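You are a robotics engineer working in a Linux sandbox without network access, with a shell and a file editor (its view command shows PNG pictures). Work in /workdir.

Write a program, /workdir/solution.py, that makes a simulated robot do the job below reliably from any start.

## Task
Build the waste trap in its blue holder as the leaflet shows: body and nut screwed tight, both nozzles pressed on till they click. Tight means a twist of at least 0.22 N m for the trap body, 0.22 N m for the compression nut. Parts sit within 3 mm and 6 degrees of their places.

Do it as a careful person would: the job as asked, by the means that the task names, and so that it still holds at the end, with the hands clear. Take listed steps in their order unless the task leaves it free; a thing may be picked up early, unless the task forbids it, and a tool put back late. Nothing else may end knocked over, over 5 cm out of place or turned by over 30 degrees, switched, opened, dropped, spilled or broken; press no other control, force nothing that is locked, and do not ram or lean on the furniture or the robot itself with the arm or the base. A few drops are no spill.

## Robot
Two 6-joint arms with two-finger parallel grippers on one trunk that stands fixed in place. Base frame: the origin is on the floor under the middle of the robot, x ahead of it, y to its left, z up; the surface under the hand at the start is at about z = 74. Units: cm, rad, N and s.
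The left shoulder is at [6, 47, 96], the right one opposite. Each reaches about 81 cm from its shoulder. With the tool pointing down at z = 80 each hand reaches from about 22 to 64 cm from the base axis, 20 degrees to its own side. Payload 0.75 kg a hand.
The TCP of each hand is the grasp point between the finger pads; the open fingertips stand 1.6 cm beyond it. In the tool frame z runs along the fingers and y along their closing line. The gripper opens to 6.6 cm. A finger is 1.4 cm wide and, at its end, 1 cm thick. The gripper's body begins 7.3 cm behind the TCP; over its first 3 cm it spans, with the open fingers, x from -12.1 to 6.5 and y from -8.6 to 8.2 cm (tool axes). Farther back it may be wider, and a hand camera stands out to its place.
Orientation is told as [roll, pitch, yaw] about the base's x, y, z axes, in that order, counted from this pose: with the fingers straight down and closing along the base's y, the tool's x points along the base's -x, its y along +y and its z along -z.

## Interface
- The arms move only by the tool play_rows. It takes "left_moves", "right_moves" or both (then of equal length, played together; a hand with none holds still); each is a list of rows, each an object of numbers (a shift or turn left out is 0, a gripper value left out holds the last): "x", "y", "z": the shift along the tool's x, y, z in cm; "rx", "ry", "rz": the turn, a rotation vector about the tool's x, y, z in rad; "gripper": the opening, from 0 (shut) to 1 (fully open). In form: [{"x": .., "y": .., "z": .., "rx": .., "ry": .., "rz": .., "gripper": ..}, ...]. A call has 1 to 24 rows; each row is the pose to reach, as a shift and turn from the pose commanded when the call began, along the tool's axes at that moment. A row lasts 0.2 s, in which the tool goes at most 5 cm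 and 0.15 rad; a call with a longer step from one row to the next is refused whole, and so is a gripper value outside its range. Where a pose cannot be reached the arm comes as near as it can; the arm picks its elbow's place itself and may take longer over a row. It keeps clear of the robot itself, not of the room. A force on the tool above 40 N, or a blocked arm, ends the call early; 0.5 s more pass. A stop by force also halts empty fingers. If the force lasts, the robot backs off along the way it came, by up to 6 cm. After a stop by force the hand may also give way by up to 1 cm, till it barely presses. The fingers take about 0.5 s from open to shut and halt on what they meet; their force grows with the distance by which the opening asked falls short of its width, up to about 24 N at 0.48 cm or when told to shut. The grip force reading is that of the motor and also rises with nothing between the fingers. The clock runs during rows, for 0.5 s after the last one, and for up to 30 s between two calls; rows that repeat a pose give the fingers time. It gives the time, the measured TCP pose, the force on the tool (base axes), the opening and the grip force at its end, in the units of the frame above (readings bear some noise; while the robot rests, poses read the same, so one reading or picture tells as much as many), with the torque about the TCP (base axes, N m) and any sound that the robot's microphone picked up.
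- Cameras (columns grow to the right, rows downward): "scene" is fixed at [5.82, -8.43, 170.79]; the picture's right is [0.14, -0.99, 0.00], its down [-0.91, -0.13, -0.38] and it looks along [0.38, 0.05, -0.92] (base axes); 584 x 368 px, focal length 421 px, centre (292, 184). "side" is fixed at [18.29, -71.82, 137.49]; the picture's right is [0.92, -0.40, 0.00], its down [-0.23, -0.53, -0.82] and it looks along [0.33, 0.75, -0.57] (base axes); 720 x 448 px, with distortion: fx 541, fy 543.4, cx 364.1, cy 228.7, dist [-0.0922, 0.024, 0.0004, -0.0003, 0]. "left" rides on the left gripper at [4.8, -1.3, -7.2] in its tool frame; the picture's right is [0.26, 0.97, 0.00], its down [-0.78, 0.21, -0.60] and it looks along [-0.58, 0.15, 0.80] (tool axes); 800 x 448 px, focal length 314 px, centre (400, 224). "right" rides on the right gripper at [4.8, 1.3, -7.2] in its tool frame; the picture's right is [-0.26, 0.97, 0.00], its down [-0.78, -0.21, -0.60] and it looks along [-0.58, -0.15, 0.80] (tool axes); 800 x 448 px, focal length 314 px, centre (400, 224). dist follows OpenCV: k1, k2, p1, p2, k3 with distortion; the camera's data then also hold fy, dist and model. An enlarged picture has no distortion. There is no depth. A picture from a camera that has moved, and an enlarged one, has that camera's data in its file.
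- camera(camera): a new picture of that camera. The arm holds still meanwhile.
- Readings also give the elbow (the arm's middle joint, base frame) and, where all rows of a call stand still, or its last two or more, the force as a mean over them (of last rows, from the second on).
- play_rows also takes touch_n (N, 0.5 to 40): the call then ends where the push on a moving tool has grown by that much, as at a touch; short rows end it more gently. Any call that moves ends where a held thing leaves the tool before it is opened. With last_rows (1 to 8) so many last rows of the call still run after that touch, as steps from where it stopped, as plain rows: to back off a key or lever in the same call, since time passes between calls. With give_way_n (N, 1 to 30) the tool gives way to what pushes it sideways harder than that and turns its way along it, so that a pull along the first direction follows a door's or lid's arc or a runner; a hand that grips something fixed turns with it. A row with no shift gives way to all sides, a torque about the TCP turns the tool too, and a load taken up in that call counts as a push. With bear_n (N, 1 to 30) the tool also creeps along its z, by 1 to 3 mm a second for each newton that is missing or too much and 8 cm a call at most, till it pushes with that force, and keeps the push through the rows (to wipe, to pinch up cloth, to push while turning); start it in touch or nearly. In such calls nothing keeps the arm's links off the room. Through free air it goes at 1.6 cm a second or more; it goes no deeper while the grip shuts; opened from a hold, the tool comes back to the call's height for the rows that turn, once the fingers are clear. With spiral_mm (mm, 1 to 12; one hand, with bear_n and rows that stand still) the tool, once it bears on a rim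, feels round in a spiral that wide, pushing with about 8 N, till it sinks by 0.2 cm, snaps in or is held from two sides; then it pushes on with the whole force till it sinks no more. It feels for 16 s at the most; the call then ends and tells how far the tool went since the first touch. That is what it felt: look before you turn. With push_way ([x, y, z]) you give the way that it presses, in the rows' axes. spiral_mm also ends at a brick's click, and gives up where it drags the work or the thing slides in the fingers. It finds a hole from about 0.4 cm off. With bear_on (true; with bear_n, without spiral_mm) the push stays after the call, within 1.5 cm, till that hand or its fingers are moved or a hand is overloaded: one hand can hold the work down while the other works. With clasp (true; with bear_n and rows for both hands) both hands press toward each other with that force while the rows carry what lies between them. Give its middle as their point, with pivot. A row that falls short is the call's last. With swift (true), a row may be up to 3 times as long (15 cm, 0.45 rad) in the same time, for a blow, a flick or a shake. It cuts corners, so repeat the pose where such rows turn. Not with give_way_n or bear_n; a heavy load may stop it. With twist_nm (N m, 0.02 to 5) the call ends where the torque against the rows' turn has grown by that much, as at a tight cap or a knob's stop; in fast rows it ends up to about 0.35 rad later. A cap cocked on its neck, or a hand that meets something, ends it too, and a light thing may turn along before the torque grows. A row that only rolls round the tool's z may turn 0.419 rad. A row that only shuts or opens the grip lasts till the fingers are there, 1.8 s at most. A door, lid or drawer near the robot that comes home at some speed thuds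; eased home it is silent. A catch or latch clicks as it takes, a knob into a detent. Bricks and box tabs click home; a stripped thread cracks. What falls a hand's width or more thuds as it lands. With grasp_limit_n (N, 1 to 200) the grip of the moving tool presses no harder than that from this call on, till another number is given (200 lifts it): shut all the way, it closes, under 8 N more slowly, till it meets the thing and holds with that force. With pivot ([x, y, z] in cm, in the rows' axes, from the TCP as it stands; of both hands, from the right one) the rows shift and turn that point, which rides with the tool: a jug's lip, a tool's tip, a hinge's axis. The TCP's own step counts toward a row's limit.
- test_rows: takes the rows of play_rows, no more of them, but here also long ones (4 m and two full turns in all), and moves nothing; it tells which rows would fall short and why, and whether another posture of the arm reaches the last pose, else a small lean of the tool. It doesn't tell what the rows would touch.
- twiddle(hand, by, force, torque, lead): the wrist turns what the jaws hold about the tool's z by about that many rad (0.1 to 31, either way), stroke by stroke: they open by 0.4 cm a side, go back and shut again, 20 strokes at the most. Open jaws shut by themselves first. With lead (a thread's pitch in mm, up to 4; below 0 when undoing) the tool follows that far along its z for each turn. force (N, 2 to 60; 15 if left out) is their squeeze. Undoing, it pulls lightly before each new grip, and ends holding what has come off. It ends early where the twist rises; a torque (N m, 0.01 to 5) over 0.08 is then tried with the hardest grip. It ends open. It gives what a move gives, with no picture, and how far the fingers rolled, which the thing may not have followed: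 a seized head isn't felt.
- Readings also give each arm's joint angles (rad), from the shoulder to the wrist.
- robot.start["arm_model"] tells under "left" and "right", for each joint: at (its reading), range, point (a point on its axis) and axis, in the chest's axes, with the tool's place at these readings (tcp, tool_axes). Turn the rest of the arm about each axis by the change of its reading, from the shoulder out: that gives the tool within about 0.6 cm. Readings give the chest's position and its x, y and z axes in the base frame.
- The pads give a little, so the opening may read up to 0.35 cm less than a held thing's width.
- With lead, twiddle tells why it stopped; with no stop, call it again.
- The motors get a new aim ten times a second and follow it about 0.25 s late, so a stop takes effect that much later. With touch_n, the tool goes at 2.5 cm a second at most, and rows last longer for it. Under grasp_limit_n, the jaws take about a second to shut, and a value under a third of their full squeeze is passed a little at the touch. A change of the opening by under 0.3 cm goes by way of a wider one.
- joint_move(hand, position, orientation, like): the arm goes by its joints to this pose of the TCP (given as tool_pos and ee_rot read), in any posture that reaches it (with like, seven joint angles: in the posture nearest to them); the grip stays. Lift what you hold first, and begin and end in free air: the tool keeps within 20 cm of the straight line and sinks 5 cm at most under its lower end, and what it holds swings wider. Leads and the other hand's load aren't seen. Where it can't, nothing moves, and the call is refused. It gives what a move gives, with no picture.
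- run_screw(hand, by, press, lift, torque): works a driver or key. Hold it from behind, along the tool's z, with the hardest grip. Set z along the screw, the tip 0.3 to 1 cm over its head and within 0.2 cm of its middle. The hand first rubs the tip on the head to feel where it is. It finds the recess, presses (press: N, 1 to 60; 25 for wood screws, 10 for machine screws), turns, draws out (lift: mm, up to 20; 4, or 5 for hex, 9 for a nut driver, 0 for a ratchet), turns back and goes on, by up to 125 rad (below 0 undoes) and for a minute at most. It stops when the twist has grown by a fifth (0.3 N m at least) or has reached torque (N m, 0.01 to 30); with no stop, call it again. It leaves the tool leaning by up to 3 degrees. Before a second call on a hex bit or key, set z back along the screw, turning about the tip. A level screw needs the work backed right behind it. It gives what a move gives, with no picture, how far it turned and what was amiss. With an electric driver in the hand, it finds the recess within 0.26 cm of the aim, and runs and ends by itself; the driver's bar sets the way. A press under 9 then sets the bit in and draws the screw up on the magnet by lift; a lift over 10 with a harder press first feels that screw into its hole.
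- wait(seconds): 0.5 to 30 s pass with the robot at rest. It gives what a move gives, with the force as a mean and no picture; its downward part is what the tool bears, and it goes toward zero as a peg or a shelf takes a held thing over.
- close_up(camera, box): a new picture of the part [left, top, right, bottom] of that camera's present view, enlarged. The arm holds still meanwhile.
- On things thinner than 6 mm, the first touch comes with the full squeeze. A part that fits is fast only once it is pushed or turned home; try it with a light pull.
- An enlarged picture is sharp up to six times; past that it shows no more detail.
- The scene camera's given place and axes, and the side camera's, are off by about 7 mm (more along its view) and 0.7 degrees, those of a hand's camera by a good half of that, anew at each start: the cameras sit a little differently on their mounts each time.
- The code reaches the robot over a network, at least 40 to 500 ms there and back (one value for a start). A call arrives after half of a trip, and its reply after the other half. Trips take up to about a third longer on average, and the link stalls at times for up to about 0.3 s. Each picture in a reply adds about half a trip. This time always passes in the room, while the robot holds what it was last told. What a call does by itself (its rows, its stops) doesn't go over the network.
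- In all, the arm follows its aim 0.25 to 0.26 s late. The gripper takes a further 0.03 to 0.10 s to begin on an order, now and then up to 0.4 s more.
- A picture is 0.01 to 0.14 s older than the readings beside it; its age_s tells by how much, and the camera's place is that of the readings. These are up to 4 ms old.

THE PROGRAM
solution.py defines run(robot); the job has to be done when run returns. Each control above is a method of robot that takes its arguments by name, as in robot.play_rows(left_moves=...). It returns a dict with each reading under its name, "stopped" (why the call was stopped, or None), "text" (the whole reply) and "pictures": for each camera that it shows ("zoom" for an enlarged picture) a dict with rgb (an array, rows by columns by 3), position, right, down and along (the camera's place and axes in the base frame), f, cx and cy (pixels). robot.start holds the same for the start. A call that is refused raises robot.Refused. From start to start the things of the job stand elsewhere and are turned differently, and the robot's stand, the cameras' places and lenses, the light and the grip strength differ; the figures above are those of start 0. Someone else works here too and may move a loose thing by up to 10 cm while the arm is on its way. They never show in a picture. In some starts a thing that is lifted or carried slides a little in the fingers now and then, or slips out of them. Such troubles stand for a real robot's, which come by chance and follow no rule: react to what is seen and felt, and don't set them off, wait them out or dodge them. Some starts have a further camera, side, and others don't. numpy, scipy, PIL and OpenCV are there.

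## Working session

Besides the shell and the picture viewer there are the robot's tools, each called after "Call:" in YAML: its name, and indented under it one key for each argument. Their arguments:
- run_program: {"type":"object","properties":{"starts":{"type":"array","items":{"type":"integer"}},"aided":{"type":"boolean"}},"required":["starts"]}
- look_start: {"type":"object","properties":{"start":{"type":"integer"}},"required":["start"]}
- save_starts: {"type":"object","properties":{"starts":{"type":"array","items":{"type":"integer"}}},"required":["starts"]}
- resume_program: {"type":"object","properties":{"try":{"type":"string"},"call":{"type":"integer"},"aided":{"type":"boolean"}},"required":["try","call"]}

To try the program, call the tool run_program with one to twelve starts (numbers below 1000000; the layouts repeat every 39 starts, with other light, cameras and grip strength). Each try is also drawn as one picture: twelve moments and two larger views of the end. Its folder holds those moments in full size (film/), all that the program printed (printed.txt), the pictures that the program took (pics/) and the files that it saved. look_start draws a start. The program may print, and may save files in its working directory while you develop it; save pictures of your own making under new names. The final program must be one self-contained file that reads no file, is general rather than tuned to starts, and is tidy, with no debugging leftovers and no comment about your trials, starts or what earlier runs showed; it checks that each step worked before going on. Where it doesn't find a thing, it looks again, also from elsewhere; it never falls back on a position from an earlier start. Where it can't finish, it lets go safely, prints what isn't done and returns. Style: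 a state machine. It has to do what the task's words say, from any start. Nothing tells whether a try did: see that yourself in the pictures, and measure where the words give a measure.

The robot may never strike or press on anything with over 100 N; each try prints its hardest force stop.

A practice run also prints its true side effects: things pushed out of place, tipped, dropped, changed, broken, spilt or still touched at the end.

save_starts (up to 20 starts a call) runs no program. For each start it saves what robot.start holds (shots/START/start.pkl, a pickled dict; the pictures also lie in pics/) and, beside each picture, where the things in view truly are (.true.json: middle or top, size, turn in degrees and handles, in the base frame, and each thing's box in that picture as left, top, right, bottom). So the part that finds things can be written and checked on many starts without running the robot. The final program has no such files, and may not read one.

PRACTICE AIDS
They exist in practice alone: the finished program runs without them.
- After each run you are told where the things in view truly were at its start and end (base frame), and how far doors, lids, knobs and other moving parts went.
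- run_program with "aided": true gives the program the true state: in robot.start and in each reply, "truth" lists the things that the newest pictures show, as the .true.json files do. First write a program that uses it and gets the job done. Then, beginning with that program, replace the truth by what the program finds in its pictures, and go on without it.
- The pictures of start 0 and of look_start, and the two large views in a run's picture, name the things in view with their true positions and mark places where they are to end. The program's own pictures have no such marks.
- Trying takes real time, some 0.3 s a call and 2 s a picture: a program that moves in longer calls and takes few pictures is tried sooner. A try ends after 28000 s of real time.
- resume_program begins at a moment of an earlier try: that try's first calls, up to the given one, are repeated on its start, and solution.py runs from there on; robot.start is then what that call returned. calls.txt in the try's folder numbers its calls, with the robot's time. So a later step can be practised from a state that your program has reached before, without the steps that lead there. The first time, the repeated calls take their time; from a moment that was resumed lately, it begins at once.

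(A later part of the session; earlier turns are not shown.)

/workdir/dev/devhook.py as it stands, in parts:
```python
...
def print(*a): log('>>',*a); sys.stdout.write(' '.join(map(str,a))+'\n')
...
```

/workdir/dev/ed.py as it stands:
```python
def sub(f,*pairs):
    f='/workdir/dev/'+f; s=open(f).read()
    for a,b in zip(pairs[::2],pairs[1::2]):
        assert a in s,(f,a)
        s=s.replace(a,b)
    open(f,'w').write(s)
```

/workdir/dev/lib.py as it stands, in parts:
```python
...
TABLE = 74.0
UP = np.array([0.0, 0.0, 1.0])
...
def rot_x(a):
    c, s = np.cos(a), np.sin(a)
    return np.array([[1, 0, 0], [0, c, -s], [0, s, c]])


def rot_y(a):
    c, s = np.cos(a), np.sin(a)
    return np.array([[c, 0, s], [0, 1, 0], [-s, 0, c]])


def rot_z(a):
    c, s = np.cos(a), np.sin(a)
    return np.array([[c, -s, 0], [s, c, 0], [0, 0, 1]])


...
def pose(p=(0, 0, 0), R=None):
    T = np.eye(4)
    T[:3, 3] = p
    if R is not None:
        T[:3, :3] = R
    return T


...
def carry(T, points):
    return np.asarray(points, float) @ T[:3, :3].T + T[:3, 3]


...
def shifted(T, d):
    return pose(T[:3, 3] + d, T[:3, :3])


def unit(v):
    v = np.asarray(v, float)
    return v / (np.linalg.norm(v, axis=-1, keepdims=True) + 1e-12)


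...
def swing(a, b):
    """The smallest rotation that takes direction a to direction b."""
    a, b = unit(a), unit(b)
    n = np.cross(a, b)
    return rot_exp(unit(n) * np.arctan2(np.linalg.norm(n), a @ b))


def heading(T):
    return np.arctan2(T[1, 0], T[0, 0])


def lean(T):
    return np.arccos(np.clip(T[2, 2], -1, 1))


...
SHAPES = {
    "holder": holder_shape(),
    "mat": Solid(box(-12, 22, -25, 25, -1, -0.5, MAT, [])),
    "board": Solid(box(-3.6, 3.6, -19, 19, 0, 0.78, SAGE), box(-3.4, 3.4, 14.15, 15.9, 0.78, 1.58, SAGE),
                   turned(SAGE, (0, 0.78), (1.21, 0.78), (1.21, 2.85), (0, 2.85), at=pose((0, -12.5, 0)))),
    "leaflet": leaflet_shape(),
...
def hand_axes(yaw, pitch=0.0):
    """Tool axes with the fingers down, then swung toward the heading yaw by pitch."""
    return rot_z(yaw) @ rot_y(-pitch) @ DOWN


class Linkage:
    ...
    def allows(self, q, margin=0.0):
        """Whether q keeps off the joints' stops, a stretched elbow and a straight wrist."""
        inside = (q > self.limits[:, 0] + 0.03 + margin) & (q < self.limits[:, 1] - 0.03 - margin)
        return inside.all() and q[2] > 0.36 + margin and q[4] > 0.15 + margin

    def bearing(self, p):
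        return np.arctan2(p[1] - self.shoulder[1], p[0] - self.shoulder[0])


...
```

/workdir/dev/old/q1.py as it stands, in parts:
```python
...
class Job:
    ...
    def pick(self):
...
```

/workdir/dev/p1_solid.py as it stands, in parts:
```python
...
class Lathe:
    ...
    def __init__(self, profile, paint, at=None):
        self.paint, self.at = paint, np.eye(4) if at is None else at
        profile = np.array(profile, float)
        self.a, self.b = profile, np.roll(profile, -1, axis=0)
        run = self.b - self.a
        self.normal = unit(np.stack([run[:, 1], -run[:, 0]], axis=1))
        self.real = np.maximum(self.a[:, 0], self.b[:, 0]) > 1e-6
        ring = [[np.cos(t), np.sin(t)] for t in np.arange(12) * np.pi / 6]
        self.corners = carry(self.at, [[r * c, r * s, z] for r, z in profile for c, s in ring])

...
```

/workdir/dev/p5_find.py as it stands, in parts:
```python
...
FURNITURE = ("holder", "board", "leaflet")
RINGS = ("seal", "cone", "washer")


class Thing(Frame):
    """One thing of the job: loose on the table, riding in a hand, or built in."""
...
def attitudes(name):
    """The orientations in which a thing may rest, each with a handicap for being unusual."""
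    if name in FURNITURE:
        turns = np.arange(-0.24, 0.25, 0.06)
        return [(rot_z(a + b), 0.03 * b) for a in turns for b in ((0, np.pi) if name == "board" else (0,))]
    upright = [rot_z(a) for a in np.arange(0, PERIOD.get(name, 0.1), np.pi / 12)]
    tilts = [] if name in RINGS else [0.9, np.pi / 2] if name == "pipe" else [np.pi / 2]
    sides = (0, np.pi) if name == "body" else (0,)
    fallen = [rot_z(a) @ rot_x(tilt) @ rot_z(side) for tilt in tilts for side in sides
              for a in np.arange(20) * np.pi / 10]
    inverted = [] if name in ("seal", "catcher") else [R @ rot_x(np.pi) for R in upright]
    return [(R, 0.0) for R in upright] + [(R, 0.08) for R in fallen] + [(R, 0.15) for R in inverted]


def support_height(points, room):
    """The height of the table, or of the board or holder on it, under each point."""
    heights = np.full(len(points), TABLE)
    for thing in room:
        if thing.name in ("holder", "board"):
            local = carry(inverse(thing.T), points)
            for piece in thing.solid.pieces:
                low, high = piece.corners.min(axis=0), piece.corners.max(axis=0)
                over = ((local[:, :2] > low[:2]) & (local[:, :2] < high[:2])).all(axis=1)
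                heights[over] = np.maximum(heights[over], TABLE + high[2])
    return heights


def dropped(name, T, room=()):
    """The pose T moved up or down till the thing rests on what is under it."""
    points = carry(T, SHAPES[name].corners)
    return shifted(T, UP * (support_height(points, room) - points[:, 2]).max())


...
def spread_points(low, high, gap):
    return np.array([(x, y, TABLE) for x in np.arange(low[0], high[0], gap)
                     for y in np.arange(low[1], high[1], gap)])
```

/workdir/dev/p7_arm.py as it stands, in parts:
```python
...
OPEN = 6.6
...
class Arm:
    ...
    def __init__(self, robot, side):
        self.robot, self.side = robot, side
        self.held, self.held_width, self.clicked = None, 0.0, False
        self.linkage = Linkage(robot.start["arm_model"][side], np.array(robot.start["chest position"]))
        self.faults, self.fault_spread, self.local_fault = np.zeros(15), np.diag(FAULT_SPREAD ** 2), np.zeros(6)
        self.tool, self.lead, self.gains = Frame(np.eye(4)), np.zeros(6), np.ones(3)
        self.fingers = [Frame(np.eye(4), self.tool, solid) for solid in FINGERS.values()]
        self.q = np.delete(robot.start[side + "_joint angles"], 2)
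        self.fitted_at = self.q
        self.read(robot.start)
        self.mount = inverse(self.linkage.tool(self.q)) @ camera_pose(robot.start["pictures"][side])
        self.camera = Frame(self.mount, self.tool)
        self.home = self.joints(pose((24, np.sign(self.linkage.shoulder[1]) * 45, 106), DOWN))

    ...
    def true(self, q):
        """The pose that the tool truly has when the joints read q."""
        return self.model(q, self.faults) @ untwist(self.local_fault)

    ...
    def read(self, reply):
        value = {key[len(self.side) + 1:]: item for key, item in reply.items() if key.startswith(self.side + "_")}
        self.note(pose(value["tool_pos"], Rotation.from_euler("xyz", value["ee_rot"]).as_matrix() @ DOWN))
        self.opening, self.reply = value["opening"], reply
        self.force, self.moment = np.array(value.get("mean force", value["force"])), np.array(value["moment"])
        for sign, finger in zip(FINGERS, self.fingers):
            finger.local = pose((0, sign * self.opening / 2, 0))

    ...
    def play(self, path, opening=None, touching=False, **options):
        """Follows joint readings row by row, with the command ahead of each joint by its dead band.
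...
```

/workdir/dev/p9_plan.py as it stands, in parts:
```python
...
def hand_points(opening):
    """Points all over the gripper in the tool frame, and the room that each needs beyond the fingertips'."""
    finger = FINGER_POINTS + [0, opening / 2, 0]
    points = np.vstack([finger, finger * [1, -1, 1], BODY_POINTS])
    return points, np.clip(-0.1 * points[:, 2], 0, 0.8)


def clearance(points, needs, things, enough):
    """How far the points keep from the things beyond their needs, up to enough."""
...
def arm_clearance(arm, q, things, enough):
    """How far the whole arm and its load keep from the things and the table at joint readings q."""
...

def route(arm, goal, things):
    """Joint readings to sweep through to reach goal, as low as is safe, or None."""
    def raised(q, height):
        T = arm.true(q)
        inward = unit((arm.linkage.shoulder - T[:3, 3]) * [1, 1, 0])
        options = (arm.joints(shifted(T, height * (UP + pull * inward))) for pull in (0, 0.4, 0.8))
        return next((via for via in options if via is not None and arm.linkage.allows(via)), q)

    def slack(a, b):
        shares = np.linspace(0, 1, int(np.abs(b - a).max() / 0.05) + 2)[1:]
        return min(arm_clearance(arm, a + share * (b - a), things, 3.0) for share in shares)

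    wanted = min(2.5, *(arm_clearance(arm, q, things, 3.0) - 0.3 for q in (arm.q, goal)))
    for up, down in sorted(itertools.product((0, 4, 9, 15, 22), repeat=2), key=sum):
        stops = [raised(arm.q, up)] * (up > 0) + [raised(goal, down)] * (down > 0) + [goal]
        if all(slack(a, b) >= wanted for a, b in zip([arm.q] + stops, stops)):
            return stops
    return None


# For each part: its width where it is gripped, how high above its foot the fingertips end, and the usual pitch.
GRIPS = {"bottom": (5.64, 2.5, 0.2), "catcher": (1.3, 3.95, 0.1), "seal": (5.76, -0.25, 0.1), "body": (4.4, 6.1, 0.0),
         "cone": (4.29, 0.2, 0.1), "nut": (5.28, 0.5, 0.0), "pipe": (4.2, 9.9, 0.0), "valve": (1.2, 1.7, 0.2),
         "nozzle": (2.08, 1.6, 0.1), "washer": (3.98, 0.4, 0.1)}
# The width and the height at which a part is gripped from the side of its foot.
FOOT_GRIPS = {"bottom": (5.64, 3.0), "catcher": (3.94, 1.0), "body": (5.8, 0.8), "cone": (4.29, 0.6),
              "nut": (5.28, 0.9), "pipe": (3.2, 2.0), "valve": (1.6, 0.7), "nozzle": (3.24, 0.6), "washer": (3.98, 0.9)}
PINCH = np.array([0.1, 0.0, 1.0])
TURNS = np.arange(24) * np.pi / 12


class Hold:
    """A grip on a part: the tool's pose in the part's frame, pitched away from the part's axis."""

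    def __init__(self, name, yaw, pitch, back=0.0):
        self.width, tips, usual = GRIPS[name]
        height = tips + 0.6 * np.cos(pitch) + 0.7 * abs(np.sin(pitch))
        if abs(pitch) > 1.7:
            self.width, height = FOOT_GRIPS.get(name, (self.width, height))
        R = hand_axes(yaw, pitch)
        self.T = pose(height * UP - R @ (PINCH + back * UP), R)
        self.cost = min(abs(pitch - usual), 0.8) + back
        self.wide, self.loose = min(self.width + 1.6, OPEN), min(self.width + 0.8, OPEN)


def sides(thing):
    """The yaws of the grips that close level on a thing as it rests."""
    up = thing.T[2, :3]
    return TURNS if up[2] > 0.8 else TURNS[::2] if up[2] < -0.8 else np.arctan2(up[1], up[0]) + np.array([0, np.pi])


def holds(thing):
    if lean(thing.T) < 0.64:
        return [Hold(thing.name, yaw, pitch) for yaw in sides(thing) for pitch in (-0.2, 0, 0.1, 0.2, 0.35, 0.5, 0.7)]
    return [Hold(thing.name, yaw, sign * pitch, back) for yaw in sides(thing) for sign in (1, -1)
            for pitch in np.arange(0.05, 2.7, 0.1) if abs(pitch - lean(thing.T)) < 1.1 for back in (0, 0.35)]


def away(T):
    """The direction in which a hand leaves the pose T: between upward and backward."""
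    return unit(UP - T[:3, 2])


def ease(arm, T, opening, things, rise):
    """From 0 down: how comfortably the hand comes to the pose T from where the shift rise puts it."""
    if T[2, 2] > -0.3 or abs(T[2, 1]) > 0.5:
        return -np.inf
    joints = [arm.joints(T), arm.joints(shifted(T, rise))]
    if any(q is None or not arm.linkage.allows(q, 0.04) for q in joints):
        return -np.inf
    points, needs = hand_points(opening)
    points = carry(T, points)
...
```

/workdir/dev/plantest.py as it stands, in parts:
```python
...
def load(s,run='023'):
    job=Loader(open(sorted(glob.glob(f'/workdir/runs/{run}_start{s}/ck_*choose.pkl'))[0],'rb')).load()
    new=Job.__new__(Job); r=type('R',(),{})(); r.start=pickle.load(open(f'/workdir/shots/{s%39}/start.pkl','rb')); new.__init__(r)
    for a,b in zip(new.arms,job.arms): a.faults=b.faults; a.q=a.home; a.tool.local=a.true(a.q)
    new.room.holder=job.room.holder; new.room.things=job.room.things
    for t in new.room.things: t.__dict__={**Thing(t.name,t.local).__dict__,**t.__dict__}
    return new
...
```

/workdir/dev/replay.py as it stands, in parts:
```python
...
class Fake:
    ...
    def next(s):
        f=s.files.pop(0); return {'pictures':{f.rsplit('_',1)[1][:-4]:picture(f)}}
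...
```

View /tmp/m.png

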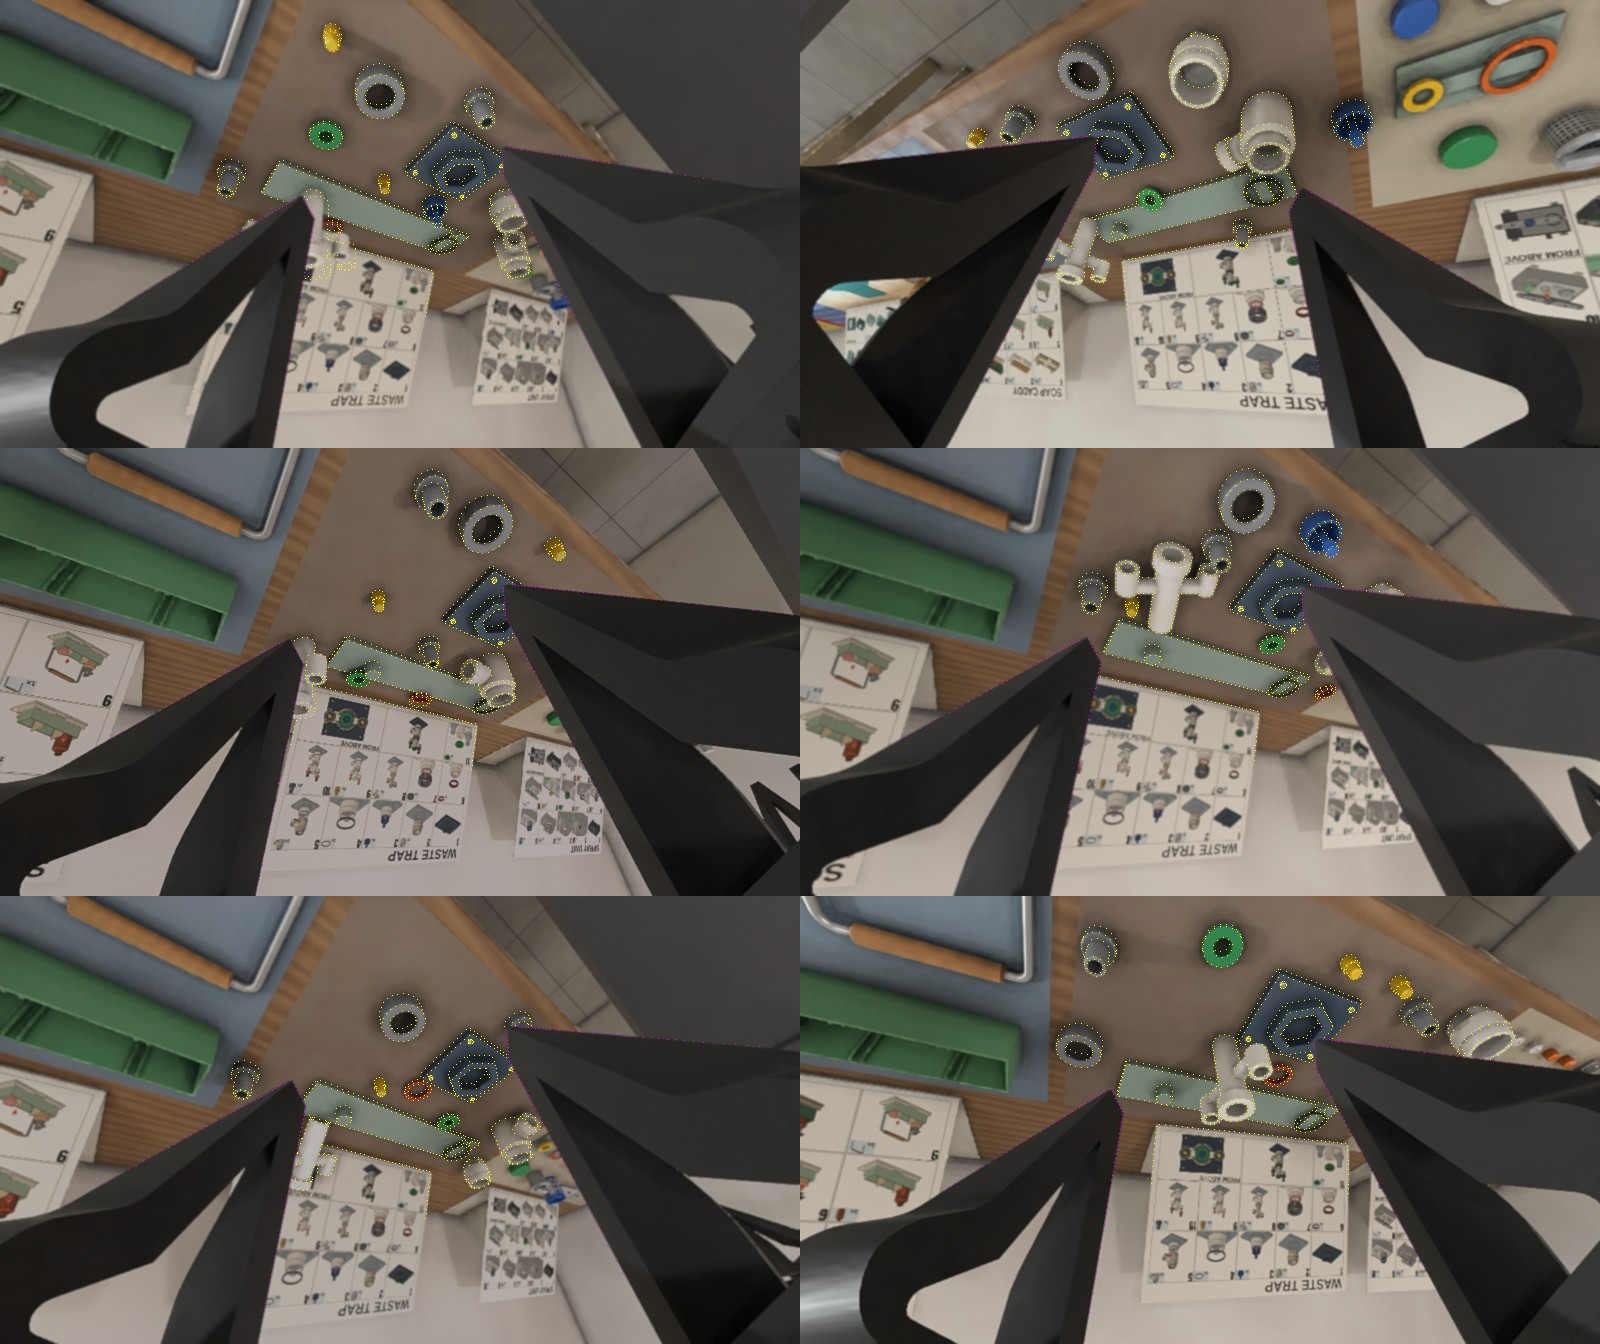

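```bash
cd /workdir/dev; python3 - <<'E'
from ed import sub
s=open('p9_plan.py').read()
a=s.index('def route(arm, goal, things):'); b=s.index('# For each part: its width')
s=s[:a]+'''def route(arm, goal, things):
    """Joint readings to sweep through to reach goal, or None. The room kept grows away from both ends."""
    def raised(q, height):
        T = arm.true(q)
        inward = unit((arm.linkage.shoulder - T[:3, 3]) * [1, 1, 0])
        options = (arm.joints(shifted(T, height * (UP + pull * inward))) for pull in (0, 0.4, 0.8))
        return next((via for via in options if via is not None and arm.linkage.allows(via)), q)

    def clear(q, growth):
        here = arm.true(q)[:2, 3]
        wanted = min(2.5, *(room + growth * np.linalg.norm(here - end) for end, room in ends))
        return arm_clearance(arm, q, things, 3.0) >= wanted

    ends = [(arm.true(q)[:2, 3], arm_clearance(arm, q, things, 3.0) - 0.3) for q in (arm.q, goal)]
    for growth in (0.3, 0.05, 0.0):
        for up, down in sorted(itertools.product((0, 4, 9, 15, 22), repeat=2), key=sum):
            stops = [raised(arm.q, up)] * (up > 0) + [raised(goal, down)] * (down > 0) + [goal]
            if all(clear(q, growth) for a, b in zip([arm.q] + stops, stops)
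                   for q in np.linspace(a, b, int(np.abs(b - a).max() / 0.05) + 2)[1:]):
                return stops
    return None


'''+s[b:]
a=s.index('class Hold:')
s=s[:a]+'''class Hold:
    """A grip on a part: the tool's pose in the part's frame, pitched away from the part's axis.

    The fingers stop short of the usual depth by back, and open wider than the part by play."""

    def __init__(self, name, yaw, pitch, back=0.0, play=1.6):
        self.name, self.yaw, self.pitch = name, yaw, pitch
        self.width, tips, usual = GRIPS[name]
        height = tips + 0.6 * np.cos(pitch) + 0.7 * abs(np.sin(pitch))
        if abs(pitch) > 1.7:
            self.width, height = FOOT_GRIPS.get(name, (self.width, height))
        R = hand_axes(yaw, pitch)
        self.T = pose(height * UP - R @ (PINCH + back * UP), R)
        self.cost = min(abs(pitch - usual), 0.8) + back + 0.4 * (1.6 - play)
        self.wide, self.loose = min(self.width + play, OPEN), min(self.width + 0.8, OPEN)

    def variants(self, step):
        return [Hold(self.name, self.yaw + 2 * step * i, self.pitch + step * j, back, play)
                for i in (-1, 0, 1) for j in (-1, 0, 1) for back in (0, 0.3) for play in (1.6, 0.7)]


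def sides(thing):
    """The yaws of the grips that close level on a thing as it rests."""
    up = thing.T[2, :3]
    return TURNS if up[2] > 0.8 else TURNS[::2] if up[2] < -0.8 else np.arctan2(up[1], up[0]) + np.array([0, np.pi])


def holds(thing):
    if lean(thing.T) < FALLEN:
        return [Hold(thing.name, yaw, pitch) for yaw in TURNS for pitch in (-0.2, 0, 0.1, 0.2, 0.35, 0.5, 0.7, 0.9)]
    return [Hold(thing.name, yaw, sign * pitch, back) for yaw in sides(thing) for sign in (1, -1)
            for pitch in np.arange(0.05, 2.7, 0.1) if abs(pitch - lean(thing.T)) < 1.1 for back in (0, 0.35)]


def away(T):
    """The direction in which a hand leaves the pose T: between upward and backward."""
    return unit(UP - T[:3, 2])


def ease(arm, T, opening, things, rise):
    """From 0 down: how comfortably the hand comes to the pose T from where the shift rise puts it."""
    if T[2, 2] > -0.3 or abs(T[2, 1]) > 0.5:
        return -np.inf
    joints = []
    for shift in (0, rise, 2.5 * UP):
        joints.append(q := arm.joints(shifted(T, shift)))
        if q is None or not arm.linkage.allows(q, 0.04) or np.abs(q - joints[0]).max() > 0.8:
            return -np.inf
    points, needs = hand_points(opening)
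    points = carry(T, points)
    if (over := (points[:, 2] - needs).min() - TABLE) < -0.4:
        return -np.inf
    swept = np.vstack([points + share * rise for share in (0, 0.4, 1)])
    room = min(clearance(swept, np.tile(needs, 3), things, 0.6), over + 0.45)
    strain = np.mean([max(0.8 - q[2], 0) + max(0.5 - q[4], 0) + 0.03 * q[5] ** 2 + 0.1 * q[3] ** 2 for q in joints])
    return 2 * (room - 0.6) + 6 * min(room - 0.1, 0) + 15 * min(over + 0.02, 0) - strain


def pick_ease(arm, thing, hold, others):
    T = thing.T @ hold.T
    shunned = sum(np.exp(-np.sum((T - failed) ** 2)) for failed in arm.failed_grips)
    return ease(arm, T, hold.wide, others, 5 * away(T)) - hold.cost - shunned


def resting(name, point, R):
    """The pose of a part that rests on the table in the attitude R, with its middle over a point."""
    return dropped(name, pose(point - R @ (SHAPES[name].middle * UP), R))


def gap(thing, others):
    """How far a thing keeps from the others, up to 5 cm."""
    points = carry(thing.T, thing.solid.corners)
    return clearance(points, np.zeros(len(points)), others, 5.0)


class Transfer:
    """A way to take a thing to a goal pose with one hand. As a detour, it ends on the table."""

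    def __init__(self, score, thing=None, arm=None, hold=None, goal=None):
        self.score, self.thing, self.arm, self.hold, self.goal = score, thing, arm, hold, goal
        self.detour = False


def best_of(ways):
    return max(ways, key=lambda way: way.score, default=Transfer(-np.inf))


class Planner:
    """Finds how to take one thing somewhere, among the others."""

    def __init__(self, arms, holder, thing, others, picks=None):
        self.arms, self.holder, self.thing, self.others = arms, holder, thing, others
        self.picks = picks or self.rated((arm, hold) for hold in holds(thing) for arm in arms)
        for step in (0.065, 0.03):
            if picks is None and self.picks[0][0] < -1.0:
                finer = self.rated((arm, other) for _, arm, hold in self.picks[:6] for other in hold.variants(step))
                self.picks = sorted(self.picks + finer, key=lambda pick: -pick[0])

    def rated(self, grips):
        """The grips as (score, arm, hold), best first."""
        picks = [(pick_ease(arm, self.thing, hold, self.others), arm, hold) for arm, hold in grips]
        return sorted(picks, key=lambda pick: -pick[0])

    def direct(self, goals, floor=HOPELESS):
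        """The easiest transfer to one of the (cost, pose) goals that is better than floor."""
        best, known = Transfer(-np.inf), {}
        for score, arm, hold in self.picks:
            for cost, goal in goals:
                if score - cost > max(best.score, floor):
                    key = arm, ((goal @ hold.T).round(2) + 0.0).tobytes()
                    if key not in known:
                        known[key] = ease(arm, goal @ hold.T, hold.loose, self.others, 4 * UP)
                    if score - cost + known[key] > max(best.score, floor):
                        best = Transfer(score - cost + known[key], self.thing, arm, hold, goal)
        return best

    def spots(self, R, shoulder, shunned, count):
        """A few free (cost, point) places for the thing in the attitude R, handy for that shoulder."""
        others, rated, spots = [thing for thing in self.others if thing.name != "mat"], [], []
        for point in carry(self.holder.T, spread_points((-9, -24), (12, 25), 2.0) - TABLE * UP):
            placed = Thing(self.thing.name, resting(self.thing.name, point, R))
            edge = carry(placed.T, placed.solid.corners)[:, 0].min() - self.holder.T[0, 3] + 13
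            if (room := min(gap(placed, others), 2 * edge)) > 1.0:
                crowding = sum(max(17 - np.linalg.norm((point - place)[:2]), 0) for place in shunned)
                stretch = max(abs(np.linalg.norm((point - shoulder)[:2]) - 44) - 6, 0)
                rated.append((0.15 * max(4 - room, 0) + 0.15 * crowding + 0.04 * stretch, point))
        for cost, point in sorted(rated, key=lambda spot: spot[0]):
            if len(spots) < count and all(np.linalg.norm(point - other) > 9 for _, other in spots):
                spots.append((cost, point))
        return spots

    def stagings(self, shoulder, shunned=()):
        """Transfers to free spots, best first, each with the pose in which the thing comes to rest.

        A fallen thing is stood up, if need be a little askew to right itself, or laid down head first."""
        name, fallen, options = self.thing.name, lean(self.thing.T) > FALLEN, []
        tilts = [(tilt, swing(self.thing.T[2, :3] * [1, 1, 0] * tilt + UP, UP))
                 for tilt in ((0, 0.12, 0.25) if fallen and name != "pipe" else (0,))]
        for cost, point in self.spots(np.eye(3), shoulder, shunned, 5):
            goals = [(cost + 2 * tilt, resting(name, point, rot_z(turn) @ R)) for tilt, R in tilts for turn in TURNS]
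            options.append([(cost, T) for cost, T in goals if gap(Thing(name, T), self.others[2:]) > 1.0])
        for arm, turn in itertools.product(self.arms if fallen else (), (0, -0.6, 0.6)):
            R = rot_z(arm.linkage.bearing(self.holder.T[:3, 3]) + turn) @ rot_y(-np.pi / 2)
            options += [[(cost, resting(name, point, R @ rot_z(-yaw))) for yaw in sides(self.thing)]
                        for cost, point in self.spots(R @ rot_z(-sides(self.thing)[0]), arm.linkage.shoulder, shunned, 2)]
        ways = sorted((way for goals in options if (way := self.direct(goals)).arm), key=lambda way: -way.score)
        for way in ways:
            way.detour = True
        return ways

    def plan(self, goals, shoulder, detours=2):
        """The first transfer on the easiest way to one of the goals, scored by the hardest on that way."""
        best = self.direct(goals)
        if best.score < AWKWARD and detours and self.picks[0][0] - DETOUR > best.score:
            for way in self.stagings(shoulder, [self.holder.T[:3, 3]])[:6]:
                if way.score - DETOUR > best.score + 0.3:
                    staged = Thing(self.thing.name, settled(self.thing.name, way.goal))
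                    onward = Planner(self.arms, self.holder, staged, self.others).plan(goals, shoulder, detours - 1)
                    way.score = min(way.score, onward.score) - DETOUR
                    best = best_of([best, way])
        return best


def settled(name, T):
    """The pose in which a part comes to rest when it is let go on the table at T."""
    return resting(name, carry(T, SHAPES[name].middle * UP), rot_z(heading(T))) if lean(T) < FALLEN else T


'''
s=s.replace('''TURNS = np.arange(24) * np.pi / 12
''','''TURNS = np.arange(24) * np.pi / 12
# Scores of transfers: below AWKWARD other ways are weighed, and each detour costs DETOUR.
AWKWARD, HOPELESS, DETOUR = -1.8, -6.0, 0.7
''')
open('p9_plan.py','w').write(s)
sub('p5_find.py','RINGS = ("seal", "cone", "washer")\n','RINGS = ("seal", "cone", "washer")\nFALLEN = 0.64\n',
 '[] if name in ("seal", "catcher") else [R @ rot_x(np.pi) for R in upright]','[R @ rot_x(np.pi) for R in upright if name in ("bottom", "body", "cone", "nut", "washer")]',
 '''            for piece in thing.solid.pieces:
                low, high''','''            for piece in (piece for piece in thing.solid.pieces if isinstance(piece, Block)):
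                low, high''')
sub('p1_solid.py','''        self.corners = carry(self.at, [[r * c, r * s, z] for r, z in profile for c, s in ring])''',
'''        line = np.vstack([np.linspace(a, b, int(np.linalg.norm(b - a) / 2.5) + 2)[:-1] for a, b in zip(self.a, self.b)])
        self.corners = carry(self.at, [[r * c, r * s, z] for r, z in line for c, s in ring])''')
sub('p7_arm.py','''        self.held, self.held_width, self.clicked = None, 0.0, False
''','''        self.held, self.held_width, self.clicked, self.failed_grips = None, 0.0, False, []
''')
E
python3 -c "
import pickle;s=pickle.load(open('/workdir/shots/0/start.pkl','rb'));print(s['arm_model']['left']['range'])"
```

```text
[[-3.05433, 3.05433], [-1.81514, 1.22173], [0.0, 0.0], [0.03491, 3.10669], [-3.05433, 3.05433], [-1.8326, 2.19911], [-3.05433, 3.05433]]
```

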